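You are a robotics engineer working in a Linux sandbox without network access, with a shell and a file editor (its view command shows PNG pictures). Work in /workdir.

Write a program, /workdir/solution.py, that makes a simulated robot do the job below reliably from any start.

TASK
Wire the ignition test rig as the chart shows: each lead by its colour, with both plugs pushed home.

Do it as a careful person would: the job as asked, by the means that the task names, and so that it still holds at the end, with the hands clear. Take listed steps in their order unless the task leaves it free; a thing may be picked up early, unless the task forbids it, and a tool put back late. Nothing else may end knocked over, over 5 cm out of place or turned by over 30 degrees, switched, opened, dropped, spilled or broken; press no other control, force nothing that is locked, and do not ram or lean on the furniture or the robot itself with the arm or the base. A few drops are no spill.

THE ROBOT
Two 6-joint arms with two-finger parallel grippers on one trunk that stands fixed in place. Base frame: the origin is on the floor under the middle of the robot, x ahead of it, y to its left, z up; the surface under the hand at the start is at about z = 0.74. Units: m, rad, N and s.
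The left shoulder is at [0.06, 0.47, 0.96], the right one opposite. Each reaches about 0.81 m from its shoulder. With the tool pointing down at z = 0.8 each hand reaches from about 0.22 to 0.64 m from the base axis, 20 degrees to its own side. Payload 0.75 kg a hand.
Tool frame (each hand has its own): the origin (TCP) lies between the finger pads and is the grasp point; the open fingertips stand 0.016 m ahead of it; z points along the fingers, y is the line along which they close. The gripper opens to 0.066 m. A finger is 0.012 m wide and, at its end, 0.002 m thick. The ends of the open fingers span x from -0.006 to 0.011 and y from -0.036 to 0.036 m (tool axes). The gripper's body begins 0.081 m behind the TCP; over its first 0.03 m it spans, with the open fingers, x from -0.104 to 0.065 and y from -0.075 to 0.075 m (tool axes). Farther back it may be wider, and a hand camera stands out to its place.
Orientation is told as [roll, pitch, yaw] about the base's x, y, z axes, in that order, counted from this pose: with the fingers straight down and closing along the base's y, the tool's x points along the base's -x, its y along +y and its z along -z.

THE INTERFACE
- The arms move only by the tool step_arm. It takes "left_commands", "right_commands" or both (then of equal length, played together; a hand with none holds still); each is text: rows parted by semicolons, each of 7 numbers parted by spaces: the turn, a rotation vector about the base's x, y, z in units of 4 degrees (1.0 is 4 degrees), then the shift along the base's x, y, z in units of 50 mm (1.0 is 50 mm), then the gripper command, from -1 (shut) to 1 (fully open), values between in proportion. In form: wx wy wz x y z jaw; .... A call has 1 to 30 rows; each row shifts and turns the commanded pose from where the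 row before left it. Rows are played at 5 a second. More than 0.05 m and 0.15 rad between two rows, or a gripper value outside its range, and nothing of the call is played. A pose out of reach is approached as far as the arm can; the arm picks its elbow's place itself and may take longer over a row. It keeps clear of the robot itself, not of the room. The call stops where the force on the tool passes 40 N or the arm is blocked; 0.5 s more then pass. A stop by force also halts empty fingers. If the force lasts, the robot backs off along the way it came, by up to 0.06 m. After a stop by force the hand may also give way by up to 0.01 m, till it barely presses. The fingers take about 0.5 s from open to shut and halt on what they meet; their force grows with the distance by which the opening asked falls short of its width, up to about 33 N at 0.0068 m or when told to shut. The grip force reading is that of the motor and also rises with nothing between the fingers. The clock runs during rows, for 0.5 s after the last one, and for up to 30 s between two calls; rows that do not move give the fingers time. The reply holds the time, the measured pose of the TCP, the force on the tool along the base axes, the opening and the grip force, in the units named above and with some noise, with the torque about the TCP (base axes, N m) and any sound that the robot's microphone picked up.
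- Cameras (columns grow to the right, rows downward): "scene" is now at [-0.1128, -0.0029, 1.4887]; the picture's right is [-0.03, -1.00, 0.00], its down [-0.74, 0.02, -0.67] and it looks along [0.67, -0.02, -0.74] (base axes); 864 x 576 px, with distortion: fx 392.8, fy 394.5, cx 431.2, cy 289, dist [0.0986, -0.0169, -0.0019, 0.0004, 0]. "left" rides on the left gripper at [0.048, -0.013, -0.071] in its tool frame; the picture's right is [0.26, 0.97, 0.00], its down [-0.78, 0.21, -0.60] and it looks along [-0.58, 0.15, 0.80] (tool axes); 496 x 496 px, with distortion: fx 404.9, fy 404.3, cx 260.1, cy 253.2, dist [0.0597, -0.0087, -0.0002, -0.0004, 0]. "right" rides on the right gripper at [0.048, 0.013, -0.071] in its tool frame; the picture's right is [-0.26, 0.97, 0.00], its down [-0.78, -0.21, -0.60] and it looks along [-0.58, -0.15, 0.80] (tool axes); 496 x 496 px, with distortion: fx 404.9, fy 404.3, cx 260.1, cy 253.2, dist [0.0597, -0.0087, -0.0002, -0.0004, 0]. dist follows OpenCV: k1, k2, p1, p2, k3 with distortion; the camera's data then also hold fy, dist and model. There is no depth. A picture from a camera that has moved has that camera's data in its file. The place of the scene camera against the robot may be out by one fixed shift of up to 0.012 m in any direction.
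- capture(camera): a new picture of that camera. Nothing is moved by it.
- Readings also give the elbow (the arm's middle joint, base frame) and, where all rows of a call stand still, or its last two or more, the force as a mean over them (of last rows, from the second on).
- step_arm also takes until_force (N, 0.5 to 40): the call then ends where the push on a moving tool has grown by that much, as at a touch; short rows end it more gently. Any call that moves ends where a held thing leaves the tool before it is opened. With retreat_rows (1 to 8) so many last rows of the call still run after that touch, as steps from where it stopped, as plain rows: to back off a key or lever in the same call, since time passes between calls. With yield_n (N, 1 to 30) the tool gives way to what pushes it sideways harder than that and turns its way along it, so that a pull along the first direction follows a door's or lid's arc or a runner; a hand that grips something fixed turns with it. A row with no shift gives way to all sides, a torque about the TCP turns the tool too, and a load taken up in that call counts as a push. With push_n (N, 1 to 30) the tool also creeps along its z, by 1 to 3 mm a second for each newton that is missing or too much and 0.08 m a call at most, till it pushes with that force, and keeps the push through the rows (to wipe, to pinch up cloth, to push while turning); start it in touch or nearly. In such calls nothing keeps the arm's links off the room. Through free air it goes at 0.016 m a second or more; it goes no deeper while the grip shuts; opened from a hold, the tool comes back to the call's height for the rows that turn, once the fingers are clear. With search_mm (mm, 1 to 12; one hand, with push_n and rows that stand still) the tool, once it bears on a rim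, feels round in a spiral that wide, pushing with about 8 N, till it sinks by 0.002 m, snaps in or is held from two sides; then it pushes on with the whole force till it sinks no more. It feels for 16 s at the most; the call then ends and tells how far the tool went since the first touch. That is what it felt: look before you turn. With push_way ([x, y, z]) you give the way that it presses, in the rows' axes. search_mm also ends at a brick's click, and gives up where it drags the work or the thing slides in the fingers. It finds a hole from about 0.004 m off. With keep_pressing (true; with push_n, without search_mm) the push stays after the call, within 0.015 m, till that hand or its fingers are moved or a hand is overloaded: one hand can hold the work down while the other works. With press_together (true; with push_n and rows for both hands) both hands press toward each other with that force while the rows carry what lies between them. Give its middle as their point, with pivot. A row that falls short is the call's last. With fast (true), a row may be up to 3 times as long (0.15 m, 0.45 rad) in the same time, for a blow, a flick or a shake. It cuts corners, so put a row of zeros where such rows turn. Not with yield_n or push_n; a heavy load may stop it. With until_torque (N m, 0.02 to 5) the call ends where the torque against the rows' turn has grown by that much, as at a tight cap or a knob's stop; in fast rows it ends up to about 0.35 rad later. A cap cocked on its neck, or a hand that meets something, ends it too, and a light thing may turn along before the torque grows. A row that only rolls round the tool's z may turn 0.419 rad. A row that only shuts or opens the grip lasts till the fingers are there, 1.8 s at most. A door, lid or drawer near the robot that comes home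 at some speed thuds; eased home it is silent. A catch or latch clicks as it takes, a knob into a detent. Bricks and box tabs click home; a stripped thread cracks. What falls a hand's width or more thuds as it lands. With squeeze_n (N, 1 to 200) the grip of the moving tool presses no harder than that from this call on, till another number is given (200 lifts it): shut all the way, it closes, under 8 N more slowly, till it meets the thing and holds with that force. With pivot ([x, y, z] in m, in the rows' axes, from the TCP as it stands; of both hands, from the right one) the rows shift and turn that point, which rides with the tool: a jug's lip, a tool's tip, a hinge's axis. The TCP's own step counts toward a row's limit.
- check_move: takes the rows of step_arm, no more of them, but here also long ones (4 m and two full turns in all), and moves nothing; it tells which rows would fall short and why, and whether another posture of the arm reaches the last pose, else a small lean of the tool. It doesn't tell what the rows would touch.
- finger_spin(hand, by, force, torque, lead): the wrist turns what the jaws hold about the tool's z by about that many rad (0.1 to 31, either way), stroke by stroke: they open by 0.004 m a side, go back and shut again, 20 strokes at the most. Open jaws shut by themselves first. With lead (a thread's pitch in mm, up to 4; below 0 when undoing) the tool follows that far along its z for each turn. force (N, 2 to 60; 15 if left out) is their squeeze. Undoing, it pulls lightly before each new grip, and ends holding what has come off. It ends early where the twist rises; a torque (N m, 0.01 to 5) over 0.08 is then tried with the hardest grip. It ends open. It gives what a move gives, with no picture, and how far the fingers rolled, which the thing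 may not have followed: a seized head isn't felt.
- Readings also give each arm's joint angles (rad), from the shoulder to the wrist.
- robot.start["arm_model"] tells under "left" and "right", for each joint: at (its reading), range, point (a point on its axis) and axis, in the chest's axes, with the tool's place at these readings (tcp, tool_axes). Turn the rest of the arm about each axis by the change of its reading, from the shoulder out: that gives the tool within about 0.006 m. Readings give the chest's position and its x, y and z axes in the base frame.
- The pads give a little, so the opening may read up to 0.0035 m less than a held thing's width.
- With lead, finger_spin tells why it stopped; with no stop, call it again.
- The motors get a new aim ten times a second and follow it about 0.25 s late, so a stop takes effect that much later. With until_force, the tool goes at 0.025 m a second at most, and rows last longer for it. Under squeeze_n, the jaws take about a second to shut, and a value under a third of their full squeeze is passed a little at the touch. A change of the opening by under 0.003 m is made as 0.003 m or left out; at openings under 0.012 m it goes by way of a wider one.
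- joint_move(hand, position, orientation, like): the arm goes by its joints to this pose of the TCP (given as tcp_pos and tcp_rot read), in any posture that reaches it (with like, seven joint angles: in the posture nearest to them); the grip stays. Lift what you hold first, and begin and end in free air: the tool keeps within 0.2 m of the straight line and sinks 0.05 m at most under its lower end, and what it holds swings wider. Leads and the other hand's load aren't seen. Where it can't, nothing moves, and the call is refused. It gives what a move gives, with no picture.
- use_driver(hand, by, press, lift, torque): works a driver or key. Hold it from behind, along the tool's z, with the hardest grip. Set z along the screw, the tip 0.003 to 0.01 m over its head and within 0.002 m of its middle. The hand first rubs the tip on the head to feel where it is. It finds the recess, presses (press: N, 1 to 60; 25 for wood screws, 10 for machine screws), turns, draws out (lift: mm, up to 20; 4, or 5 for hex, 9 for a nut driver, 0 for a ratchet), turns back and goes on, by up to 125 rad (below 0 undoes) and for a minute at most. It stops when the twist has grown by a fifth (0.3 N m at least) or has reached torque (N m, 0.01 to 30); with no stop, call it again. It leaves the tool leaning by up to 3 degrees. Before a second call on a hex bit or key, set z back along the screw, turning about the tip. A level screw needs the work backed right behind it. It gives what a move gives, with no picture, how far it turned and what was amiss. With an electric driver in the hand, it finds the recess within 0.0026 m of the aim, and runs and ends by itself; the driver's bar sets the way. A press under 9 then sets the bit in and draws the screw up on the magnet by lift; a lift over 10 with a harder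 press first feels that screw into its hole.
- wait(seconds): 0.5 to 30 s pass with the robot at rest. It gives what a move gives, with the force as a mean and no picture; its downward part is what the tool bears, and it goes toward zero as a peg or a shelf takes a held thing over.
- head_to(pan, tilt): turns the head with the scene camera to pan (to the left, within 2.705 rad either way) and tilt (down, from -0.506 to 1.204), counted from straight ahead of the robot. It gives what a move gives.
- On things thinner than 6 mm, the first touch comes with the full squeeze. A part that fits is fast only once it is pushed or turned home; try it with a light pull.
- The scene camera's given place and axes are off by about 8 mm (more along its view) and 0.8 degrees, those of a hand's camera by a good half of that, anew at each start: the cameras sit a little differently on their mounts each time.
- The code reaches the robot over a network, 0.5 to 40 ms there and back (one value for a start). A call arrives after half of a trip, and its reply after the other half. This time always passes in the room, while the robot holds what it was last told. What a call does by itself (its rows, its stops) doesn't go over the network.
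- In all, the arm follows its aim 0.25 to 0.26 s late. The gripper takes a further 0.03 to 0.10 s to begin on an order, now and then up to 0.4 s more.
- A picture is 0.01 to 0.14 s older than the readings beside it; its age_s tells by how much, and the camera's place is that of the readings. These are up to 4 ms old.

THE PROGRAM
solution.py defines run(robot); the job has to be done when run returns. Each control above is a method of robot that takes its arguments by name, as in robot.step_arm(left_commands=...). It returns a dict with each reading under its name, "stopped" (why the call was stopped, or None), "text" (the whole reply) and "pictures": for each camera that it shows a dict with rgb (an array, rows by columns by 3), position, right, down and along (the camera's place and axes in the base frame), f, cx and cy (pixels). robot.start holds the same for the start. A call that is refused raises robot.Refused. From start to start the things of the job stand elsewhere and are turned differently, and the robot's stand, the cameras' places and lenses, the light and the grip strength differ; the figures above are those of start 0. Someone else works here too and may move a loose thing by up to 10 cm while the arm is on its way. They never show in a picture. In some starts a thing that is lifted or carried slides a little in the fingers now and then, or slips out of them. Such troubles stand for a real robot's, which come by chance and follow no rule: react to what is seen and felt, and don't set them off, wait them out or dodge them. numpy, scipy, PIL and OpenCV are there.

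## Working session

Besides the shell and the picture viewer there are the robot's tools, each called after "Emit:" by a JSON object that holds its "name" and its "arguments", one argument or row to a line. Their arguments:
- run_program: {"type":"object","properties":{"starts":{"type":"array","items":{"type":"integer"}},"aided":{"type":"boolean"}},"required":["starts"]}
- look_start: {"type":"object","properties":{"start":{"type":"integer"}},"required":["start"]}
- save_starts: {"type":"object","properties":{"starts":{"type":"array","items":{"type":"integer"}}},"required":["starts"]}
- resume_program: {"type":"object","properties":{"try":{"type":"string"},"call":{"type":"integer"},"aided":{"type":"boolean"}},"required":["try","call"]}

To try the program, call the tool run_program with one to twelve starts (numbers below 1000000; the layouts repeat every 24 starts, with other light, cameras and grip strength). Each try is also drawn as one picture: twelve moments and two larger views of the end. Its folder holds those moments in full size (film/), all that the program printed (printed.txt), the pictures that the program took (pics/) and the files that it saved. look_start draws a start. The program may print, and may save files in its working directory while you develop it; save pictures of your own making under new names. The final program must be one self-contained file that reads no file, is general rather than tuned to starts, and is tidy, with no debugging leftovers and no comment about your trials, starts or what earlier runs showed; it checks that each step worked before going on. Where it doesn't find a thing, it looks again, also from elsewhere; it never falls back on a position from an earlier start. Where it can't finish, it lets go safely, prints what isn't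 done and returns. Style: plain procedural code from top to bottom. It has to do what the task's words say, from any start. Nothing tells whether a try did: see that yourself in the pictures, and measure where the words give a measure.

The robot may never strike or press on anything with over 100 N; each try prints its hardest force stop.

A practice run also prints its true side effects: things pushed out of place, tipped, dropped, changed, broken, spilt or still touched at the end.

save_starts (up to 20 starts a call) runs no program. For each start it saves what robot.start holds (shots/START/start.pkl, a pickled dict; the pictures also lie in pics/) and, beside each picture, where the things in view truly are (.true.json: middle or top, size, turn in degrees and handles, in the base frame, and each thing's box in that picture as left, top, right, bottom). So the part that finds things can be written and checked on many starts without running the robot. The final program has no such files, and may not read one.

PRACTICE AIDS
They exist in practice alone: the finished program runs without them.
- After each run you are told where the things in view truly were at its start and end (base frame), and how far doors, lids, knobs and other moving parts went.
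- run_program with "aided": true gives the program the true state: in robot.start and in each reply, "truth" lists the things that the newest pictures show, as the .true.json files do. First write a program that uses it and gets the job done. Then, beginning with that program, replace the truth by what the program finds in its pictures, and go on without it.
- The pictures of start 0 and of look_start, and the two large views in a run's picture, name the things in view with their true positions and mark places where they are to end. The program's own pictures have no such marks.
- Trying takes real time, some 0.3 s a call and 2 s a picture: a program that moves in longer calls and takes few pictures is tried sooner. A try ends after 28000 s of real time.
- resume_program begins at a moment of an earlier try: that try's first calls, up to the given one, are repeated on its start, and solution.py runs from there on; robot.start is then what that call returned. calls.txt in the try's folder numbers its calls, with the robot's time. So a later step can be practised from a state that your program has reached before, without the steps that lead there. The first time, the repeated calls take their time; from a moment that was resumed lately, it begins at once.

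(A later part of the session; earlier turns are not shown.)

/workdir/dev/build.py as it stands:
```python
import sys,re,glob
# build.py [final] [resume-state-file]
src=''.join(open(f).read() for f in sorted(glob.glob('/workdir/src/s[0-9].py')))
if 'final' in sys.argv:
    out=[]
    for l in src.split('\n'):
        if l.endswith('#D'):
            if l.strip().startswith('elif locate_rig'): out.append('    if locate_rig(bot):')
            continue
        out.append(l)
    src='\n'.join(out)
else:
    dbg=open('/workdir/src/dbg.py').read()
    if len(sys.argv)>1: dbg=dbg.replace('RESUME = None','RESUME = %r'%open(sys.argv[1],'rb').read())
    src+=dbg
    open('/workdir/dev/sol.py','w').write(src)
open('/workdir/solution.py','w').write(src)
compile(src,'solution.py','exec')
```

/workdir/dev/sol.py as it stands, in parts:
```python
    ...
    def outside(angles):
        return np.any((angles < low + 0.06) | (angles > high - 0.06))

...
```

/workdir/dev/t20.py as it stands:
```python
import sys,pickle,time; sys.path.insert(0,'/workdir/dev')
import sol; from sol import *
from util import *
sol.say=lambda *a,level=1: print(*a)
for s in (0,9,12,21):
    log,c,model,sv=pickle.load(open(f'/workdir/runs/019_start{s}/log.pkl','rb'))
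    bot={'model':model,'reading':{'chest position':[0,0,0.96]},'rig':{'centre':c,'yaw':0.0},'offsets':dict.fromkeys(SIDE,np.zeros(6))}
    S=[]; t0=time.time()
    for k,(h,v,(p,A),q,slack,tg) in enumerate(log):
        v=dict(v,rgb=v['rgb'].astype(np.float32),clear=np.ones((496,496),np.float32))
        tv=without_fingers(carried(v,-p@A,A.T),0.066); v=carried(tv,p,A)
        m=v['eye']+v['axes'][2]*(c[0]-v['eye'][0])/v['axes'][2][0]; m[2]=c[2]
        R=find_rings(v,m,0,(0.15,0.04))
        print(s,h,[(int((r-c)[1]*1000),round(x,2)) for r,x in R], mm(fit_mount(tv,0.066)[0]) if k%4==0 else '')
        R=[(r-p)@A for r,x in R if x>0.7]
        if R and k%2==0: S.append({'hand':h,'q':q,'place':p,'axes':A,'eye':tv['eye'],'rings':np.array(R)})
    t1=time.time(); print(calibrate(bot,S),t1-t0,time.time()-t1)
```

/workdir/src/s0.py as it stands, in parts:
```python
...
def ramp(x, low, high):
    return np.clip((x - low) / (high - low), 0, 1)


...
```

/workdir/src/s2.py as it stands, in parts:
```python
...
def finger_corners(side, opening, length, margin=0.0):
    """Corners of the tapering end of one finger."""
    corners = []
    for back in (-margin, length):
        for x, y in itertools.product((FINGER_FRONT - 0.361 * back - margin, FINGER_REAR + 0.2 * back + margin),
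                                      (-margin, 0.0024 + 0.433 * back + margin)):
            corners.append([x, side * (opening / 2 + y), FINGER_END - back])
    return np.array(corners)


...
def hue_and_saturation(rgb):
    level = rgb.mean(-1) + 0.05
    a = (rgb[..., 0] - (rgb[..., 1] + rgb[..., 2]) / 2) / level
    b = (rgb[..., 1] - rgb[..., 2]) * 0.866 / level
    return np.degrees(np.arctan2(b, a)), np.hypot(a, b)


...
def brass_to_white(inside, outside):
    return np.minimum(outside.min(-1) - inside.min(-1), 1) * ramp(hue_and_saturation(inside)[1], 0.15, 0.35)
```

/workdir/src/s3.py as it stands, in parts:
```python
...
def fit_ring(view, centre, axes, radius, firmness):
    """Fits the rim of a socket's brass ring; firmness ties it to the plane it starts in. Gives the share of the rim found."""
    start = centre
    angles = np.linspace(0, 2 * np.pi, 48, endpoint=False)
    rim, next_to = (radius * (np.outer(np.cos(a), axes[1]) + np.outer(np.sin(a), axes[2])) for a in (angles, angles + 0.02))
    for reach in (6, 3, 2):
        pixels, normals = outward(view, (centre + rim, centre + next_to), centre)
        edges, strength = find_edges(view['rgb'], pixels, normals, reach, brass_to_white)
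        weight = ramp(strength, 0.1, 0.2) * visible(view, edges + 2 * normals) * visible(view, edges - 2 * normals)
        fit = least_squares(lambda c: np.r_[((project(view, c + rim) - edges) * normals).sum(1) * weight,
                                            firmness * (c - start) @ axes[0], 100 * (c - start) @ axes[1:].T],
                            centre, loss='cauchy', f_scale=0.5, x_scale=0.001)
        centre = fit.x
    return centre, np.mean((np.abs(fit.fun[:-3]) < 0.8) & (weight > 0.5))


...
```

View /workdir/dev/a.png

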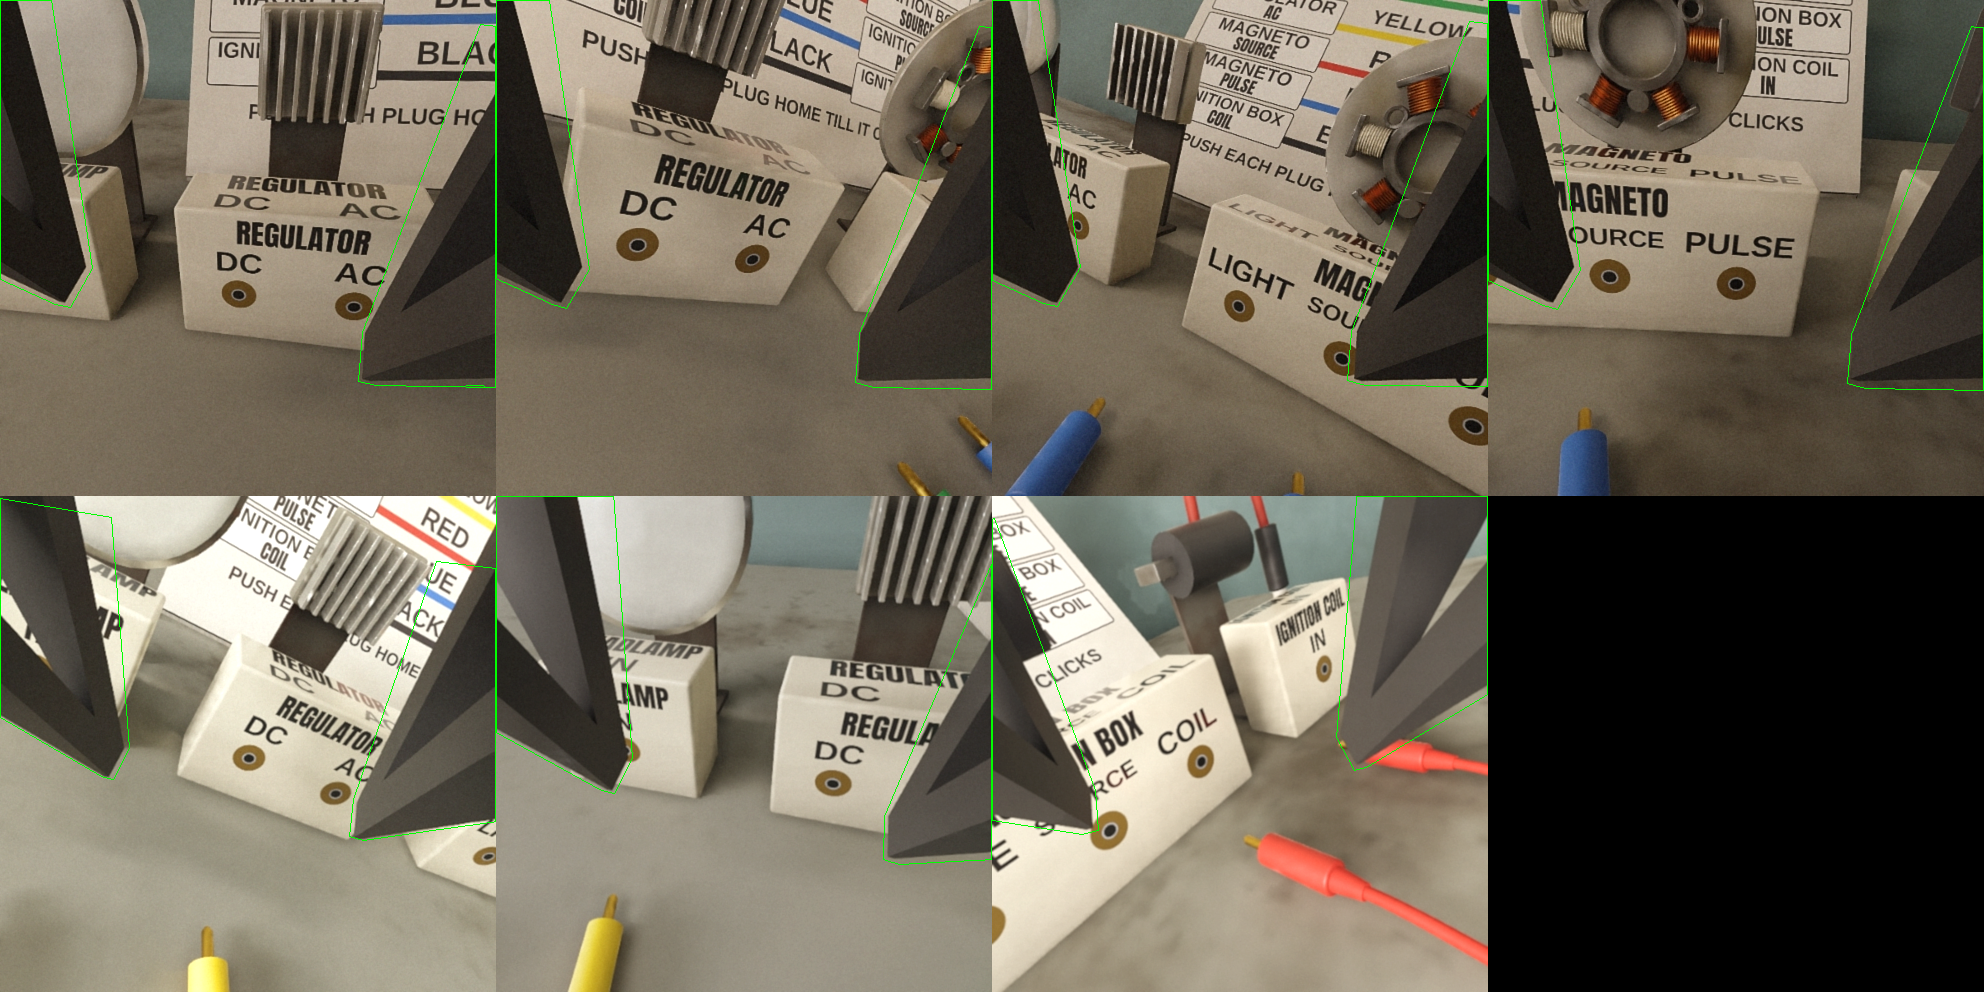

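```bash
cd /workdir; python3 - <<'E'
import re
def sub(f,a,b):
    s=open('/workdir/src/'+f).read(); assert s.count(a)==1,(f,a,s.count(a)); open('/workdir/src/'+f,'w').write(s.replace(a,b))
sub('s2.py',"(-margin, 0.0024 + 0.433 * back + margin))","(0.09 * max(back, 0) - margin, 0.0024 + 0.433 * back + margin))")
sub('s2.py',"return np.minimum(outside.min(-1) - inside.min(-1), 1) * ramp(hue_and_saturation(inside)[1], 0.15, 0.35)","return (outside.min(-1) - inside.min(-1)) / (outside.min(-1) + 0.1) * ramp(hue_and_saturation(inside)[1], 0.1, 0.25)")
sub('s3.py',"weight = ramp(strength, 0.1, 0.2)","weight = ramp(strength, 0.12, 0.25)")
E
cat > dev/ed.py <<'E'
def sub(f,a,b):
    s=open('/workdir/src/'+f).read(); assert s.count(a)==1,(f,a,s.count(a)); open('/workdir/src/'+f,'w').write(s.replace(a,b))
def between(f,a,b,new):
    s=open('/workdir/src/'+f).read(); i=s.index(a); j=s.index(b,i+1) if b else len(s); open('/workdir/src/'+f,'w').write(s[:i]+new+s[j:])
E
python3 dev/build.py; python3 dev/t20.py 2>&1 | sed 's/np.float64//g' | grep -E "^0 left|^calib|^21 left" | cut -c1-200
```

```text
0 left [(237, (0.96)), (332, (0.58))] [0.1, -0.5, -0.4]
0 left [(182, (0.58)), (229, (0.58))] 
0 left [(172, (0.67)), (223, (0.62))] 
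0 left [(190, (0.77)), (237, (0.73))] 
0 left [(52, (1.0)), (54, (0.19)), (100, (1.0)), (209, (0.4))] [0.0, -0.0, -0.0]
0 left [(-3, (0.52)), (46, (0.54)), (92, (0.71)), (192, (0.67))] 
0 left [(0, (1.0)), (52, (1.0)), (66, (0.23)), (101, (1.0))] 
0 left [(-13, (0.73)), (37, (0.79)), (85, (0.73))] 
0 left [(-97, (0.58)), (-6, (0.77)), (40, (0.69)), (86, (0.67))] [0.0, 0.0, -0.0]
0 left [(-9, (0.77)), (37, (0.65))] 
0 left [(-13, (0.62))] 
calibration [513.3, 7.0, 766.0] yaw -0.22 [[1.8, -0.3, 0.6, -4.5, -2.2, -2.5], [-0.9, 0.4, -0.2, 0.1, 0.0, -6.7]] [0.99  0.985] errors [1.0, 0.8, 0.2, 0.6, 0.6, 1.7, 1.1, 0.6, 0.7, 0.1, 0.2, 0.7, 0.9,
calibration [568.4, 57.5, 766.0] yaw 0.17 [[-0.8, 0.2, -0.5, 1.7, -1.7, -3.6], [-1.0, 1.1, -2.0, 0.9, 0.9, 0.3]] [0.97  0.978] errors [0.2, 0.3, 1.5, 1.4, 0.3, 1.5, 0.3, 0.6, 0.7, 0.4, 0.3, 0.4, 0.1, 
calibration [473.6, -48.3, 766.0] yaw -0.52 [[-1.2, 0.1, -0.4, 4.4, -4.2, 3.6], [-0.9, 1.7, -1.8, -3.2, 0.6, 3.6]] [0.927 0.965] errors [2.0, 1.6, 0.4, 0.5, 0.4, 0.1, 0.3, 1.6, 1.7, 1.6, 0.6, 0.6, 1.4
21 left [(196, (0.46)), (296, (1.0))] [-0.3, -0.6, -0.7]
21 left [(196, (1.0)), (301, (0.38))] 
21 left [(146, (1.0)), (200, (1.0))] 
21 left [(150, (1.0)), (200, (1.0))] 
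21 left [(52, (1.0)), (154, (1.0))] [0.1, -0.3, -0.3]
21 left [(1, (0.58)), (51, (1.0)), (153, (1.0))] 
21 left [(-49, (0.44)), (0, (1.0)), (50, (1.0)), (153, (0.4))] 
21 left [(-52, (0.92)), (0, (1.0)), (51, (1.0)), (154, (0.33))] 
21 left [(-47, (1.0)), (2, (1.0)), (52, (1.0))] [0.0, -0.0, -0.0]
21 left [(-46, (1.0)), (2, (1.0)), (62, (0.31))] 
21 left [(-46, (1.0)), (3, (0.88)), (53, (0.48))] 
calibration [498.7, 103.6, 766.0] yaw -0.63 [[1.1, -0.1, 0.4, -1.4, 1.0, -2.3], [-1.4, -0.5, 0.7, 3.9, 3.9, -0.7]] [0.945 0.924] errors [2.1, 0.1, 0.4, 0.7, 1.1, 0.2, 0.2, 0.4, 0.6, 1.0, 0.1, 0.4, 1.6
```

Emit:
{"name": "run_program", "arguments": {
  "starts": [0],
  "aided": true
}}

```text
start 0: the program ran to its end; ended at 1432 s after 1618 calls; force stops 3, the hardest at 40 N; side effects: none; picture: runs/020_start0/film.png
truly, at the start (base frame, m): green test lead middle [0.317, 0.142, 0.743]; green bullet plug middle [0.39, 0.201, 0.746], turned -74.0 degrees; green bullet plug middle [0.409, 0.133, 0.746], turned -74.0 degrees; yellow test lead middle [0.284, 0.265, 0.743]; yellow bullet plug middle [0.36, 0.32, 0.746], turned -76.0 degrees; yellow bullet plug middle [0.376, 0.252, 0.746], turned -76.0 degrees; red test lead middle [0.319, -0.268, 0.743]; red bullet plug middle [0.4, -0.205, 0.746], turned -72.0 degrees; red bullet plug middle [0.422, -0.272, 0.746], turned -72.0 degrees; blue test lead middle [0.35, 0.032, 0.743]; blue bullet plug middle [0.424, 0.089, 0.746], turned -74.0 degrees; blue bullet plug middle [0.443, 0.021, 0.746], turned -74.0 degrees; black test lead middle [0.299, -0.087, 0.743]; black bullet plug middle [0.382, -0.046, 0.746], turned -86.0 degrees; black bullet plug middle [0.387, -0.116, 0.746], turned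 -86.0 degrees
truly, at the end (base frame, m): green test lead middle [0.412, 0.273, 0.758]; green bullet plug middle [0.497, 0.32, 0.766], turned -90.0 degrees; green bullet plug middle [0.497, 0.224, 0.766], turned -90.0 degrees; yellow test lead middle [0.371, 0.151, 0.744]; yellow bullet plug middle [0.413, 0.2, 0.747], turned -62.0 degrees; yellow bullet plug middle [0.394, 0.24, 0.746], turned 1.0 degrees; red test lead middle [0.319, -0.268, 0.743]; red bullet plug middle [0.4, -0.205, 0.746], turned -72.0 degrees; red bullet plug middle [0.422, -0.272, 0.746], turned -72.0 degrees; blue test lead middle [0.322, -0.059, 0.743]; blue bullet plug middle [0.406, -0.015, 0.746], turned -87.0 degrees; blue bullet plug middle [0.409, -0.117, 0.746], turned -107.0 degrees; black test lead middle [0.313, -0.252, 0.745]; black bullet plug middle [0.38, -0.159, 0.746], turned -52.0 degrees; black bullet plug middle [0.404, -0.305, 0.746], turned -93.0 degrees
[131] STOP right stopped in row 1 (right hand): the force on the tool passed its limit at 40 N (the readings are from after the stop); the commanded pose is now the measured one [476.2, -309.2, 757.2] [0.7, 0.4, 0.9]
[145] SETBACK
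[272] SETBACK
[410] SETBACK
[542] SETBACK
[672] SETBACK
[803] SETBACK
[935] SETBACK
[1033] STOP right stopped in row 1 (right hand): the force on the tool passed its limit at 40 N (the readings are from after the stop); the commanded pose is now the measured one [478.0, -18.0, 757.9] [-2.5, -3.2, 4.2]
[1071] SETBACK
[1086] SETBACK
[1099] SETBACK
[1205] STOP left stopped in row 2 (left hand): the force on the tool passed its limit at 40 N (the readings are from after the stop); the commanded pose is now the measured one [491.9, 321.2, 778.6] [-17.4, 5.0, 9.6]
[1286] SETBACK
[1367] SETBACK
[1374] SETBACK
[1432] SETBACK
[1439] SETBACK
[1447] SETBACK
[1601] SETBACK
[1615] SETBACK
Not done: yellow lead to regulator AC; yellow lead to magneto light; red lead to magneto source; red lead to ignition box source; blue lead to magneto pulse; blue lead to ignition box pulse; black lead to ignition box coil; black lead to ignition coil in
```

```bash
cd /workdir; grep -v creep runs/020_start0/log.txt | sed 's/np.float64//g' | head -120 | cut -c1-260
```

```text
[4] row 0.91 [522.0, 10.0, 766.0] -0.01 1.01
[20] mount left [-5.7, -2.9, 4.2] quality 0.92 [([-5.6, -3.1, 3.9], (0.93)), ([-5.3, -2.8, 3.7], (0.87)), ([-5.6, -3.1, 4.1], (0.9)), ([-5.4, -3.3, 4.2], (0.9)), ([-5.5, -3.0, 4.1], (0.9)), ([-5.7, -2.9, 4.2], (0.92)), ([-5.6, -3.1, 3.9], (0.92))]
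[20]   rings left [([-14.9, 187.9, -1.4], (0.42)), ([-10.7, 234.4, -11.7], (0.88)), ([-28.5, 328.5, -11.4], (0.83))]
[20]   rings left [([-18.0, 187.8, -6.0], (0.56)), ([-24.2, 235.0, -8.2], (0.54))]
[20]   rings left [([-7.6, 187.2, -7.5], (0.65)), ([-16.2, 235.0, -7.8], (0.69))]
[20]   rings left [([11.4, 26.0, -10.1], (0.67)), ([1.7, 79.5, -9.3], (0.71)), ([-25.7, 182.0, 0.7], (0.58))]
[20]   rings left [([-1.0, -6.5, -8.5], (0.83)), ([-9.3, 41.8, -8.2], (0.83)), ([-7.4, 92.2, -15.1], (0.48))]
[20]   rings left [([21.4, -101.1, -12.0], (0.92)), ([2.3, -0.5, -10.9], (1.0)), ([-1.0, 48.6, -13.1], (0.25))]
[36] mount right [7.3, 0.6, -5.7] quality 0.98 [([7.3, 0.6, -5.7], (0.94)), ([7.2, 0.8, -5.2], (0.96)), ([6.9, 0.6, -5.4], (0.99)), ([6.9, 0.6, -5.2], (0.96)), ([7.0, 0.7, -5.3], (0.96)), ([6.9, 0.4, -5.1], (0.93)), ([7.3, 0.6, -5.7], (0.98))]
[36]   rings right [([-13.2, -320.3, -2.1], (1.0)), ([-0.5, -221.3, 0.2], (1.0))]
[36]   rings right [([-1.8, -343.1, -20.4], (0.31)), ([-12.4, -215.7, -0.1], (0.98)), ([-8.2, -167.1, 3.1], (1.0)), ([-8.1, -118.0, 8.8], (0.48))]
[36]   rings right [([-20.0, -317.3, -7.6], (0.5)), ([-12.9, -217.8, -0.8], (1.0)), ([-6.7, -168.6, 0.7], (1.0))]
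[36]   rings right [([-12.4, -223.7, -11.3], (0.5)), ([-14.4, -172.9, -3.0], (0.79)), ([-6.7, -123.1, -3.5], (1.0)), ([-1.2, -29.2, 3.0], (0.52))]
[36]   rings right [([-13.5, -26.5, -0.9], (1.0)), ([-7.0, 23.0, 0.7], (1.0)), ([-5.3, 70.3, 5.2], (0.4))]
[36]   rings right [([-17.3, -25.8, -2.6], (0.9)), ([-12.6, 23.3, -0.0], (1.0)), ([-7.9, 73.1, 2.6], (1.0))]
[36] calibration [514.8, 5.0, 766.0] yaw -0.20 [[1.6, 0.8, -0.8, -4.6, -1.7, -3.1], [-1.1, 0.3, -0.3, 0.6, 0.5, -7.2]] [0.977 0.982] errors [0.9, 0.7, 0.7, 0.2, 0.3, 0.3, 0.9, 0.1, 1.6, 0.6, 1.0, 0.9, 0.5, 0.6, 0.4, 1.6, 1.2, 0.9, 0.5, 0.7] [1, 0, 3, 5, 4, 6, 
[37]   option black 9 [392.0, -118.5, 746.0] yaw 0.13 score 0.64 base 2.40 job 0.00 right False
[37] JOB black 9 right lean 0.4 roll -0.0 from [392.0, -118.5, 746.0] yaw 0.13 score 0.64 cost 2.4 
[41]   plug black score 0.74 share 0.66 [389.1, -116.5, 744.9] [0.075 0.059] from [392.0, -118.5, 746.0]
[46]   plug black score 0.69 share 0.87 [389.1, -117.3, 744.6] [0.087 0.058] from [389.1, -116.5, 744.9]
[57]   shut 0.0103 touched True lowest 739.3 seen [389.1, -117.3, 744.6] grasp [389.7, -120.0, 745.7] roll 0
[64]   held share 0.46 [-0.2, -0.3, -6.8] [-0.009  0.263] expected [0.8, 0.0, -12.4] [ 0.    -0.006]
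[64]   ring [([-0.0, -2.4, -2.0], (0.29))]
[65]   truth-believed [0.7, 4.0, -3.4] yaw 0.0 -1.1 tilt 91 15.3 [0.757, 0.771]
[71]   at hole [-4.9, 1.3, -3.0] pressed 4.8 q [ 0.44  0.54  1.92 -0.38  0.39  0.87]
[72]     push 2 [-5.0, 1.3, -3.1] [-7.5, -0.9, 1.7] 0.0103 False
[73]     push 4 [-4.9, 1.4, -2.9] [-7.7, 0.3, 2.4] 0.0103 False
[74]     push 6 [-4.9, 1.3, -3.0] [-15.9, -4.2, 1.2] 0.0103 False
[75]     push 8 [-4.8, 1.3, -3.2] [-11.3, 0.4, 1.9] 0.0103 False
[76]   pushed 8 depth -4.8 snapped False force 5
[77]   held share 0.29 [-5.7, 0.6, -2.1] [-0.014  0.318] expected [-0.2, -0.3, -6.8] [-0.009  0.263]
[77]   ring [([0.0, -0.5, 0.3], (0.75))]
[78]   truth-believed [0.4, 4.9, -3.3] yaw 1.0 0.2 tilt 87 11.4 [0.744, 0.76]
[85]   at hole [-4.8, 0.8, -3.1] pressed 4.7 q [ 0.44  0.54  1.92 -0.38  0.4   0.88]
[86]     push 2 [-4.9, 1.0, -3.4] [-4.8, 0.4, 3.4] 0.0103 False
[87]     push 4 [-4.9, 1.2, -3.5] [-7.6, -0.9, 0.9] 0.0103 False
[88]     push 6 [-4.7, 1.2, -3.8] [-5.9, 1.6, 0.8] 0.0103 False
[89]     push 8 [-4.8, 1.2, -4.0] [-10.6, 0.4, -2.0] 0.0103 False
[90]   pushed 8 depth -4.9 snapped False force 9
[91]   held share 0.43 [-3.3, 0.3, -2.6] [-0.     0.334] expected [-0.2, -0.3, -6.8] [-0.009  0.263]
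[91]   ring [([0.0, 0.3, 0.0], (0.67))]
[92]   truth-believed [3.4, 3.3, -7.3] yaw 1.0 0.2 tilt 88 16.4 [0.743, 0.758]
[97]   at hole [-8.4, 0.6, -2.2] pressed 4.0 q [ 0.44  0.55  1.93 -0.39  0.38  0.88]
[98]     push 2 [-8.4, 0.7, -2.2] [-3.2, 1.0, 2.2] 0.0103 False
[99]     push 4 [-8.4, 0.6, -2.4] [-6.0, 0.7, 1.7] 0.0103 False
[100]     push 6 [-8.3, 0.7, -2.4] [-8.4, -0.5, 1.4] 0.0103 False
[101]     push 8 [-8.3, 0.7, -2.4] [-9.3, 0.5, 1.7] 0.0103 False
[102]   pushed 8 depth -8.3 snapped False force 6
[103]   held share 0.31 [-6.3, 1.1, 5.4] [-0.024  0.363] expected [-3.3, 0.3, -2.6] [-0.     0.334]
[103]   ring [([-0.0, -0.2, 0.0], (0.71))]
[104]   truth-believed [3.5, 3.1, -7.7] yaw 1.0 -0.2 tilt 88 16.0 [0.739, 0.755]
[110]   at hole [-7.6, 1.2, -3.5] pressed 6.6 q [ 0.44  0.56  1.92 -0.39  0.38  0.87]
[111]     push 2 [-7.6, 1.1, -3.5] [-8.2, -1.5, 11.3] 0.0103 False
[112]     push 4 [-7.7, 1.2, -3.4] [-8.3, -0.1, 11.5] 0.0103 False
[113]     push 6 [-7.7, 1.2, -3.4] [-13.3, -1.7, 10.9] 0.0103 False
[114]     push 8 [-7.7, 1.1, -3.4] [-16.2, -1.9, 9.3] 0.0103 False
[115]   pushed 8 depth -7.7 snapped False force 4
[116]   held share 0.35 [-4.0, 1.0, 3.8] [-0.021  0.427] expected [-3.3, 0.3, -2.6] [-0.     0.334]
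[116]   ring [([0.0, 0.1, 0.0], (0.71))]
[117]   truth-believed [3.3, 3.8, -7.3] yaw 1.0 0.4 tilt 88 15.9 [0.739, 0.755]
[122]   at hole [-8.1, 1.9, -1.9] pressed 3.6 q [ 0.45  0.55  1.93 -0.41  0.37  0.91]
[123]     push 2 [-8.1, 1.9, -2.1] [-4.1, -1.3, 1.6] 0.0103 False
[124]     push 4 [-8.1, 1.8, -2.1] [-6.1, -0.8, 0.8] 0.0103 False
[125]     push 6 [-8.1, 1.9, -2.0] [-8.5, 0.7, -1.1] 0.0103 False
[126]     push 8 [-8.0, 2.0, -1.9] [-9.2, 0.8, -0.3] 0.0103 False
[127]   pushed 8 depth -8.1 snapped False force 7
[128]   held share 0.44 [-6.6, 0.8, 3.3] [-0.013  0.471] expected [-3.3, 0.3, -2.6] [-0.     0.334]
[128]   ring [([-0.0, -0.2, -0.1], (0.56))]
[129]   truth-believed [6.9, 3.1, -14.3] yaw 0.0 -1.3 tilt 88 23.7 [0.74, 0.755]
[131] STOP right stopped in row 1 (right hand): the force on the tool passed its limit at 40 N (the readings are from after the stop); the commanded pose is now the measured one [476.2, -309.2, 757.2] [0.7, 0.4, 0.9]
[132]    text ['stops so far: 1, the hardest at 40 N']
[133]    text ['stops so far: 1, the hardest at 40 N']
[134]    text ['stops so far: 1, the hardest at 40 N']
[135]    text ['stops so far: 1, the hardest at 40 N']
[136]    text ['stops so far: 1, the hardest at 40 N']
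[137]    text ['stops so far: 1, the hardest at 40 N']
[138]    text ['stops so far: 1, the hardest at 40 N']
[139]    text ['stops so far: 1, the hardest at 40 N']
[140]    text ['stops so far: 1, the hardest at 40 N']
[141]    text ['stops so far: 1, the hardest at 40 N']
[142]    text ['stops so far: 1, the hardest at 40 N']
[143]    text ['stops so far: 1, the hardest at 40 N']
[144]    text ['stops so far: 1, the hardest at 40 N']
[145]    text ['stops so far: 1, the hardest at 40 N']
[145] SETBACK
[146]    text ['stops so far: 1, the hardest at 40 N']
[147]    text ['stops so far: 1, the hardest at 40 N']
[148]   option black 9 [408.5, -309.0, 746.0] yaw -0.13 score 0.62 base 0.41 job 0.04 right False
[148] JOB black 9 right lean 0.4 roll -0.0 from [408.5, -309.0, 746.0] yaw -0.13 score 0.62 cost 0.5 
[149]    text ['stops so far: 1, the hardest at 40 N']
[150]    text ['stops so far: 1, the hardest at 40 N']
[151]    text ['stops so far: 1, the hardest at 40 N']
[152]   plug black score 0.67 share 0.71 [405.6, -306.7, 746.6] [-0.095  0.022] from [408.5, -309.0, 746.0]
[152]   plug black score 0.37 share 0.42 [429.5, -277.7, 736.5] [ 0.294 -0.094] from [408.5, -309.0, 746.0]
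[152]   plug black score 0.27 share 0.17 [439.3, -309.2, 744.3] [0.075 0.   ] from [408.5, -309.0, 746.0]
[153]    text ['stops so far: 1, the hardest at 40 N']
[154]    text ['stops so far: 1, the hardest at 40 N']
[155]    text ['stops so far: 1, the hardest at 40 N']
[156]   plug black score 0.65 share 0.75 [405.2, -307.3, 745.3] [-0.087  0.031] from [405.6, -306.7, 746.6]
[157]    text ['stops so far: 1, the hardest at 40 N']
[158]    text ['stops so far: 1, the hardest at 40 N']
[159]    text ['stops so far: 1, the hardest at 40 N']
[160]    text ['stops so far: 1, the hardest at 40 N']
[161]    text ['stops so far: 1, the hardest at 40 N']
[162]    text ['stops so far: 1, the hardest at 40 N']
[163]    text ['stops so far: 1, the hardest at 40 N']
[164]    text ['stops so far: 1, the hardest at 40 N']
[165]    text ['stops so far: 1, the hardest at 40 N']
[166]    text ['stops so far: 1, the hardest at 40 N']
[167]    text ['stops so far: 1, the hardest at 40 N']
[168]    text ['stops so far: 1, the hardest at 40 N']
[168]   shut 0.0106 touched True lowest 739.4 seen [405.2, -307.3, 745.3] grasp [404.3, -310.3, 745.3] roll 0
[169]    text ['stops so far: 1, the hardest at 40 N']
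[170]    text ['stops so far: 1, the hardest at 40 N']
[171]    text ['stops so far: 1, the hardest at 40 N']
[172]    text ['stops so far: 1, the hardest at 40 N']
[173]   held share 0.86 [0.0, 0.1, -11.0] [ 0.009 -0.008] expected [1.9, 0.0, -11.9] [ 0.    -0.002]
[173]   ring [([0.0, -2.4, -1.9], (0.65))]
[174]   truth-believed [1.8, 3.9, 0.1] yaw 0.0 0.5 tilt 88 -0.1 [0.756, 0.77]
[175]    text ['stops so far: 1, the hardest at 40 N']
```

View /workdir/runs/020_start0/film.png

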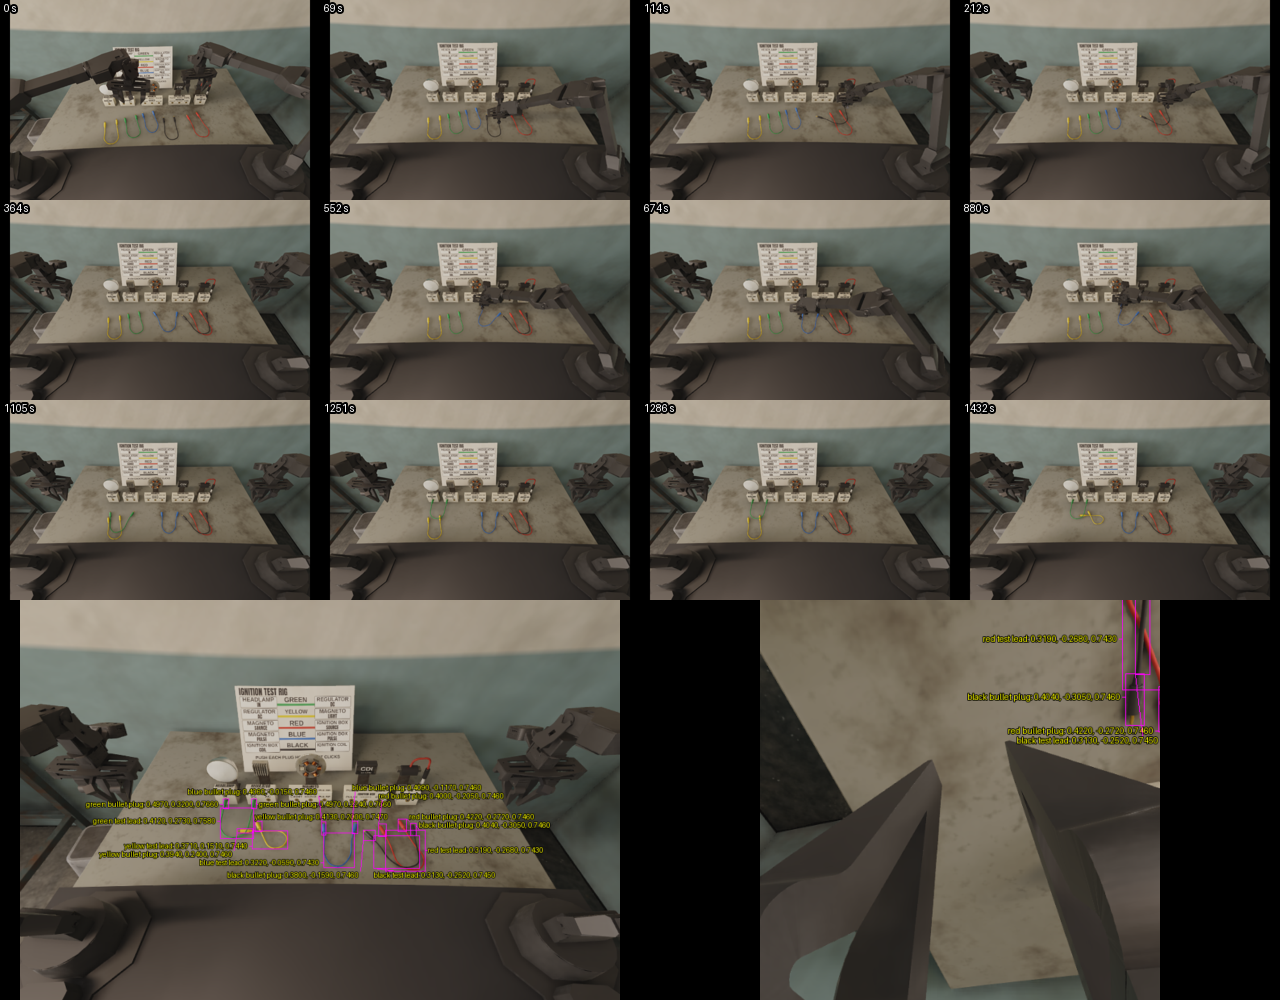

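```bash
cd /workdir; cat > dev/lg.sh <<'E'
#!/bin/bash
# lg.sh run first last [all]
f=$(ls -d /workdir/runs/$1* | head -1)/log.txt
awk -v a=${2:-0} -v b=${3:-99999} '{n=substr($1,2)+0; if(n>=a&&n<=b)print}' $f | grep -v "stops so far" | sed 's/np.float64//g; s/, /,/g' | { if [ -z "$4" ]; then grep -vE "creep|push [0-9]|option|rings "; else cat; fi; } | cut -c1-${W:-200}
E
chmod +x dev/lg.sh; dev/lg.sh 020 174 420; echo ...; dev/lg.sh 020 1072 1450
```

```text
[174]   truth-believed [1.8,3.9,0.1] yaw 0.0 0.5 tilt 88 -0.1 [0.756,0.77]
[181]   at hole [-4.5,1.1,-3.6] pressed 4.4 q [ 0.45  0.5   1.97 -0.5   0.33  0.99]
[186]   pushed 8 depth -4.4 snapped False force 5
[187]   held share 0.40 [-1.1,-0.1,-7.8] [-0.009  0.197] expected [0.0,0.1,-11.0] [ 0.009 -0.008]
[187]   ring [([0.0,0.0,-0.2],(0.56))]
[188]   truth-believed [1.2,4.1,-0.4] yaw 0.0 0.4 tilt 88 0.0 [0.753,0.767]
[195]   at hole [-4.6,1.5,-3.4] pressed 4.6 q [ 0.45  0.5   1.98 -0.5   0.33  0.98]
[200]   pushed 8 depth -4.3 snapped False force 5
[201]   held share 0.40 [-2.0,-0.1,-7.2] [-0.012  0.177] expected [0.0,0.1,-11.0] [ 0.009 -0.008]
[201]   ring [([0.0,-0.2,0.3],(0.6))]
[202]   truth-believed [1.1,3.5,0.1] yaw 1.0 0.5 tilt 88 0.1 [0.754,0.768]
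[211]   at hole [-3.6,0.7,0.3] pressed 5.0 q [ 0.45  0.5   1.97 -0.51  0.34  1.01]
[216]   pushed 8 depth -1.2 snapped False force 5
[217]   held share 0.67 [0.7,0.0,-11.4] [0.019 0.076] expected [0.0,0.1,-11.0] [ 0.009 -0.008]
[217]   ring [([-0.0,-0.1,-0.2],(0.4))]
[218]   truth-believed [-0.4,4.3,0.3] yaw 0.0 1.2 tilt 92 4.8 [0.758,0.772]
[226]   at hole [-3.7,1.3,-3.9] pressed 3.7 q [ 0.45  0.51  1.97 -0.53  0.33  1.02]
[231]   pushed 8 depth -3.5 snapped False force 6
[232]   held share 0.49 [-2.3,0.3,-6.5] [0.01  0.289] expected [0.7,0.0,-11.4] [0.019 0.076]
[232]   ring [([0.0,0.1,0.2],(0.46))]
[233]   truth-believed [3.0,3.1,-4.0] yaw 0.0 0.3 tilt 92 17.3 [0.751,0.765]
[238]   at hole [-7.9,2.9,-3.4] pressed 3.8 q [ 0.46  0.54  1.97 -0.56  0.31  1.06]
[243]   pushed 8 depth -7.9 snapped False force 4
[244]   held share 0.31 [-2.4,0.1,-2.5] [0.008 0.499] expected [-2.3,0.3,-6.5] [0.01  0.289]
[244]   ring [([0.0,0.1,0.1],(0.79))]
[245]   truth-believed [3.4,3.5,-4.4] yaw 0.0 0.5 tilt 92 17.0 [0.742,0.757]
[250]   at hole [-7.8,-1.2,-2.6] pressed 3.7 q [ 0.44  0.53  1.98 -0.53  0.3   1.02]
[255]   pushed 8 depth -7.7 snapped False force 6
[256]   held share 0.38 [-2.7,0.7,-3.2] [0.019 0.325] expected [-2.3,0.3,-6.5] [0.01  0.289]
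[256]   ring [([0.0,0.0,-0.1],(0.58))]
[257]   truth-believed [3.2,3.3,-3.8] yaw 1.0 0.5 tilt 91 16.5 [0.743,0.756]
[272] SETBACK
[275] JOB blue 6 right lean 0.4 roll -0.0 from [446.0,18.0,746.0] yaw 0.26 score 0.82 cost 1.1 
[281]   plug blue score 0.95 share 0.98 [445.1,18.1,748.3] [0.272 0.034] from [446.0,18.0,746.0]
[281]   plug blue score 0.36 share 0.56 [423.1,7.8,744.6] [-2.713 -0.01 ] from [446.0,18.0,746.0]
[288]   plug blue score 0.96 share 0.93 [444.4,17.5,747.1] [0.274 0.025] from [445.1,18.1,748.3]
[300]   shut 0.0106 touched True lowest 739.5 seen [444.4,17.5,747.1] grasp [445.1,17.9,745.9] roll 0
[306]   held share 0.98 [1.5,0.3,-10.9] [0.01  0.026] expected [0.4,0.0,-12.3] [ 0.    -0.006]
[306]   ring [([0.0,-1.0,-0.4],(0.71))]
[307]   truth-believed [-0.3,3.0,-0.7] yaw 0.0 0.5 tilt 90 1.6 [0.757,0.769]
[315]   at hole [-2.1,1.4,-0.5] pressed 3.6 q [ 0.8   0.78  1.4  -0.39  0.74  1.17]
[320]   pushed 8 depth 0.7 snapped False force 11
[321]   held share 0.72 [0.4,0.4,-10.5] [0.003 0.063] expected [1.5,0.3,-10.9] [0.01  0.026]
[321]   ring [([0.0,0.0,-1.0],(0.4))]
[322]   truth-believed [-0.1,3.6,-1.4] yaw 1.0 0.6 tilt 94 2.8 [0.757,0.772]
[330]   at hole [-3.1,1.1,-0.1] pressed 4.6 q [ 0.81  0.78  1.4  -0.41  0.73  1.19]
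[335]   pushed 8 depth -0.7 snapped False force 8
[336]   held share 0.83 [-0.2,0.7,-9.7] [0.004 0.134] expected [0.4,0.4,-10.5] [0.003 0.063]
[336]   ring [([0.0,0.3,0.2],(0.4))]
[337]   truth-believed [0.6,2.4,-1.1] yaw 1.0 0.8 tilt 97 6.6 [0.754,0.772]
[344]   at hole [-3.4,1.0,1.8] pressed 3.3 q [ 0.8   0.78  1.4  -0.4   0.73  1.18]
[349]   pushed 8 depth -1.5 snapped False force 8
[350]   held share 0.76 [-0.2,0.4,-9.5] [0.005 0.139] expected [-0.2,0.7,-9.7] [0.004 0.134]
[350]   ring [([0.0,-0.4,0.0],(0.42))]
[351]   truth-believed [-0.0,3.7,-1.4] yaw 1.0 0.3 tilt 97 6.5 [0.754,0.772]
[357]   at hole [-5.0,1.5,-3.2] pressed 4.4 q [ 0.8   0.78  1.41 -0.4   0.71  1.18]
[362]   pushed 8 depth -4.7 snapped False force 9
[363]   held share 0.86 [1.2,0.0,-10.9] [0.014 0.197] expected [-0.2,0.4,-9.5] [0.005 0.139]
[363]   ring [([0.0,0.1,0.1],(0.56))]
[364]   truth-believed [-1.0,3.6,-0.4] yaw 0.0 0.4 tilt 98 10.2 [0.748,0.767]
[371]   at hole [-3.5,1.9,-1.0] pressed 3.4 q [ 0.81  0.79  1.39 -0.39  0.74  1.18]
[376]   pushed 8 depth -0.2 snapped False force 2
[377]   held share 0.83 [0.2,0.4,-9.7] [0.001 0.303] expected [1.2,0.0,-10.9] [0.014 0.197]
[377]   ring [([0.0,0.2,0.0],(0.44))]
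[378]   truth-believed [-0.8,3.3,-0.6] yaw 2.0 0.0 tilt 105 16.0 [0.747,0.773]
[385]   at hole [-4.4,0.6,-1.6] pressed 4.5 q [ 0.8   0.79  1.41 -0.4   0.7   1.18]
[390]   pushed 8 depth -4.4 snapped False force 4
[391]   held share 0.82 [1.1,0.2,-10.6] [0.015 0.355] expected [0.2,0.4,-9.7] [0.001 0.303]
[391]   ring [([0.0,0.0,0.1],(0.5))]
[392]   truth-believed [-0.9,3.2,0.1] yaw 2.0 0.2 tilt 105 19.4 [0.743,0.769]
[410] SETBACK
[414] JOB blue 6 right lean 0.4 roll -0.0 from [414.5,-117.0,746.0] yaw -0.13 score 0.81 cost -0.7 
[418]   plug blue score 0.83 share 0.96 [409.4,-114.2,748.3] [-0.196  0.022] from [414.5,-117.0,746.0]
[418]   plug blue score 0.30 share 0.15 [433.9,-122.7,741.8] [-0.523 -0.009] from [414.5,-117.0,746.0]
...
[1075] JOB yellow 3 left lean 0.4 roll 0.0 from [381.5,249.0,746.0] yaw 0.26 score 0.72 cost 1.7 
[1079]   plug yellow score 0.80 share 0.72 [381.0,250.7,747.2] [-2.924 -0.029] from [381.5,249.0,746.0]
[1079]   plug yellow score 0.25 share 0.55 [355.8,245.2,747.6] [-3.072e+00 -1.000e-03] from [381.5,249.0,746.0]
[1086]   not seen True
[1086] SETBACK
[1089] JOB yellow 3 left lean 0.4 roll 0.0 from [381.5,249.0,746.0] yaw 0.26 score 0.72 cost 1.7 
[1093]   plug yellow score 0.82 share 0.67 [381.2,250.2,747.0] [-2.922 -0.022] from [381.5,249.0,746.0]
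[1093]   plug yellow score 0.30 share 0.38 [355.6,246.7,751.6] [-3.197 -0.027] from [381.5,249.0,746.0]
[1099]   not seen True
[1099] SETBACK
[1102] JOB green 0 left lean 0.4 roll 0.0 from [395.0,198.0,746.0] yaw 0.26 score 0.78 cost 2.4 
[1106]   plug green score 0.75 share 0.98 [394.3,199.5,747.0] [0.271 0.013] from [395.0,198.0,746.0]
[1106]   plug green score 0.31 share 0.23 [413.8,209.5,748.6] [ 0.655 -0.002] from [395.0,198.0,746.0]
[1110]   plug green score 0.89 share 0.95 [394.7,199.7,745.4] [0.275 0.004] from [394.3,199.5,747.0]
[1122]   shut 0.0103 touched True lowest 739.8 seen [394.7,199.7,745.4] grasp [395.0,202.8,746.0] roll 0
[1127]   held share 0.83 [1.1,-0.2,-10.1] [0.003 0.033] expected [0.1,0.0,-12.2] [ 0.   -0.01]
[1127]   ring [([0.0,2.8,-0.9],(0.29))]
[1128]   truth-believed [-5.9,-0.5,0.5] yaw 1.0 -0.1 tilt 91 2.0 [0.757,0.771]
[1136]   at hole [0.7,0.3,0.1] pressed 0.0 q [ 0.37  0.5   1.95 -0.3   0.41  0.77]
[1151]   pushed 24.5 depth 9.0 snapped False force 8
[1166]   pushed 24.5 depth 9.3 snapped False force 17
[1167]   held share 0.87 [1.0,-0.0,-10.0] [0.004 0.019] expected [1.1,-0.2,-10.1] [0.003 0.033]
[1167]   ring []
[1168]   truth-believed [-6.8,-0.7,1.4] yaw 0.0 -0.8 tilt 88 -0.6 [0.759,0.774]
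[1176]   at hole [0.4,0.2,-0.7] pressed 0.0 q [ 0.36  0.5   1.96 -0.29  0.41  0.77]
[1186]   pushed 17 depth 8.4 snapped False force 14
[1202]   pushed 26 depth 9.5 snapped False force 8
[1203]   held share 0.82 [1.1,-0.0,-10.5] [ 0.001 -0.003] expected [1.0,-0.0,-10.0] [0.004 0.019]
[1203]   ring []
[1204]   truth-believed [-6.5,-0.6,0.8] yaw -1.0 -0.6 tilt 86 -1.6 [0.758,0.776]
[1205] STOP left stopped in row 2 (left hand): the force on the tool passed its limit at 40 N (the readings are from after the stop); the commanded pose is now the measured one [491.9,321.2,778.6] [-1
[1213]   at hole [0.5,-0.2,1.7] pressed 0.0 q [ 0.37  0.49  1.95 -0.29  0.42  0.77]
[1220]   pushed 12 depth 4.8 snapped False force 2
[1221]   held share 0.82 [1.4,-0.2,-10.8] [-0.003 -0.083] expected [1.1,-0.0,-10.5] [ 0.001 -0.003]
[1221]   ring []
[1222]   truth-believed [-6.5,-0.6,0.5] yaw -2.0 -0.7 tilt 82 -7.1 [0.758,0.78]
[1230]   at hole [0.1,-0.5,-1.9] pressed 0.0 q [ 0.37  0.49  1.96 -0.32  0.4   0.8 ]
[1235]   pushed 8 depth 0.2 snapped False force 3
[1236]   held share 0.73 [1.5,-0.2,-10.2] [-0.01  -0.087] expected [1.4,-0.2,-10.8] [-0.003 -0.083]
[1236]   ring [([0.0,-0.1,0.6],(0.31))]
[1237]   truth-believed [-6.2,-0.9,0.1] yaw -2.0 -0.9 tilt 82 -7.2 [0.755,0.777]
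[1246]   at hole [1.1,1.5,-0.5] pressed 0.0 q [ 0.36  0.49  1.95 -0.28  0.42  0.75]
[1254]   pushed 14 depth 5.6 snapped False force 5
[1255]   held share 0.78 [1.2,0.0,-10.8] [-0.005 -0.082] expected [1.5,-0.2,-10.2] [-0.01  -0.087]
[1255]   ring []
[1256]   truth-believed [-6.6,-0.5,0.5] yaw -2.0 -0.7 tilt 82 -7.0 [0.758,0.78]
[1263]   at hole [0.2,-0.9,0.1] pressed 0.0 q [ 0.37  0.48  1.96 -0.29  0.42  0.76]
[1269]   pushed 10 depth 3.9 snapped False force 1
[1270]   held share 0.82 [1.2,-0.1,-10.6] [-0.009 -0.088] expected [1.2,0.0,-10.8] [-0.005 -0.082]
[1270]   ring []
[1271]   truth-believed [-6.0,-0.4,0.3] yaw -2.0 -0.7 tilt 82 -6.9 [0.758,0.78]
[1286] SETBACK
[1289] JOB green 0 left lean 0.4 roll 0.0 from [407.0,316.5,746.0] yaw 0.26 score 0.71 cost -0.2 
[1293]   plug green score 0.77 share 0.96 [408.3,317.6,746.2] [0.231 0.02 ] from [407.0,316.5,746.0]
[1293]   plug green score 0.33 share 0.18 [425.5,320.0,753.6] [0.084 0.012] from [407.0,316.5,746.0]
[1293]   plug green score 0.23 share 0.55 [381.4,307.9,749.4] [-2.641 -0.013] from [407.0,316.5,746.0]
[1297]   plug green score 0.89 share 0.93 [408.9,317.9,745.2] [0.229 0.016] from [408.3,317.6,746.2]
[1308]   shut 0.0106 touched True lowest 739.1 seen [408.9,317.9,745.2] grasp [407.8,318.0,745.3] roll 0
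[1313]   held share 0.78 [2.3,-0.1,-11.6] [-0.001  0.024] expected [2.3,0.0,-12.2] [0.    0.004]
[1313]   ring [([0.0,2.9,-1.3],(0.27))]
[1314]   truth-believed [-6.3,-1.4,1.1] yaw 1.0 -0.5 tilt 90 1.5 [0.755,0.768]
[1322]   at hole [1.2,0.1,-0.1] pressed 0.0 q [ 0.37  0.49  1.96 -0.31  0.4   0.79]
[1337]   pushed 24.5 depth 11.5 snapped False force 2
[1348]   pushed 18.5 depth 13.0 snapped True force 4
[1353] JOB green 1 left lean 0.4 roll 0.0 from [411.5,178.5,746.0] yaw -0.92 score 0.79 cost -1.3 
[1357]   plug green score 0.76 share 0.79 [419.0,179.3,740.8] [-0.863 -0.   ] from [411.5,178.5,746.0]
[1357]   plug green score 0.32 share 0.18 [433.6,160.9,746.6] [-0.754  0.013] from [411.5,178.5,746.0]
[1357]   plug green score 0.21 share 0.35 [390.6,188.9,747.7] [ 2.797 -0.008] from [411.5,178.5,746.0]
[1362]   plug green score 0.87 share 0.72 [415.5,182.3,745.9] [-0.863 -0.   ] from [419.0,179.3,740.8]
[1365]   shut 0.0 touched True lowest 750.0 seen [415.5,182.3,745.9] grasp [419.5,178.4,757.9] roll -0.1
[1367] SETBACK
[1370] JOB green 1 left lean 0.4 roll 0.0 from [413.0,177.0,746.0] yaw -0.92 score 0.80 cost 0.8 
[1374]   plug green score 0.76 share 0.64 [418.0,180.1,742.2] [ 2.275 -0.029] from [413.0,177.0,746.0]
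[1374]   plug green score 0.31 share 0.60 [397.5,202.9,747.9] [ 2.419 -0.004] from [413.0,177.0,746.0]
[1374]   plug green score 0.21 share 0.17 [442.8,156.2,747.3] [-0.785 -0.002] from [413.0,177.0,746.0]
[1374]   no grasp
[1374] SETBACK
[1377] JOB green 1 left lean 0.4 roll 0.0 from [413.0,177.0,746.0] yaw -0.92 score 0.80 cost 2.7 
[1381]   plug green score 0.79 share 0.74 [417.0,181.6,746.9] [-0.863 -0.012] from [413.0,177.0,746.0]
[1381]   plug green score 0.30 share 0.13 [432.9,159.7,745.9] [-0.843  0.002] from [413.0,177.0,746.0]
[1381]   plug green score 0.22 share 0.50 [401.9,204.2,748.2] [ 1.977 -0.01 ] from [413.0,177.0,746.0]
[1386]   plug green score 0.87 share 0.72 [415.8,183.2,746.0] [-0.86 -0.01] from [417.0,181.6,746.9]
[1398]   shut 0.0103 touched True lowest 739.7 seen [415.8,183.2,746.0] grasp [416.5,184.1,746.9] roll -0.1
[1403]   held share 0.82 [1.9,-0.1,-12.3] [-0.005 -0.029] expected [1.5,0.0,-13.3] [ 0.    -0.005]
[1403]   ring [([0.0,1.6,-0.4],(0.35))]
[1404]   truth-believed [-4.4,-0.4,0.6] yaw 0.0 -0.7 tilt 87 -1.7 [0.753,0.77]
[1411]   at hole [0.9,0.8,0.1] pressed 0.0 q [ 0.59  0.58  1.8  -0.49  0.51  1.16]
[1423]   pushed 20 depth 12.1 snapped True force 2
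[1428] JOB yellow 3 left lean 0.4 roll 0.0 from [239.0,265.5,746.0] yaw -2.23 score 0.43 cost 3.6 
[1432]   plug yellow score 0.42 share 0.18 [252.3,243.2,738.3] [-1.333 -0.034] from [239.0,265.5,746.0]
[1432]   not seen True
[1432] SETBACK
[1435] JOB yellow 3 left lean 0.4 roll 0.0 from [237.5,243.0,746.0] yaw -1.70 score 0.41 cost 2.1 
[1439]   plug yellow score 0.47 share 0.22 [267.2,229.8,738.3] [2.859 0.012] from [237.5,243.0,746.0]
[1439]   plug yellow score 0.38 share 0.26 [252.9,247.0,748.0] [2.357 0.006] from [237.5,243.0,746.0]
[1439]   not seen True
[1439] SETBACK
[1442] JOB yellow 3 left lean 0.4 roll 0.0 from [260.0,222.0,746.0] yaw -3.14 score 0.38 cost 2.4 
[1447]   plug yellow score 0.46 share 0.22 [243.6,247.2,729.0] [-1.414 -0.024] from [260.0,222.0,746.0]
[1447]   plug yellow score 0.36 share 0.27 [275.5,215.1,745.3] [-0.794  0.004] from [260.0,222.0,746.0]
[1447]   not seen True
[1447] SETBACK
```

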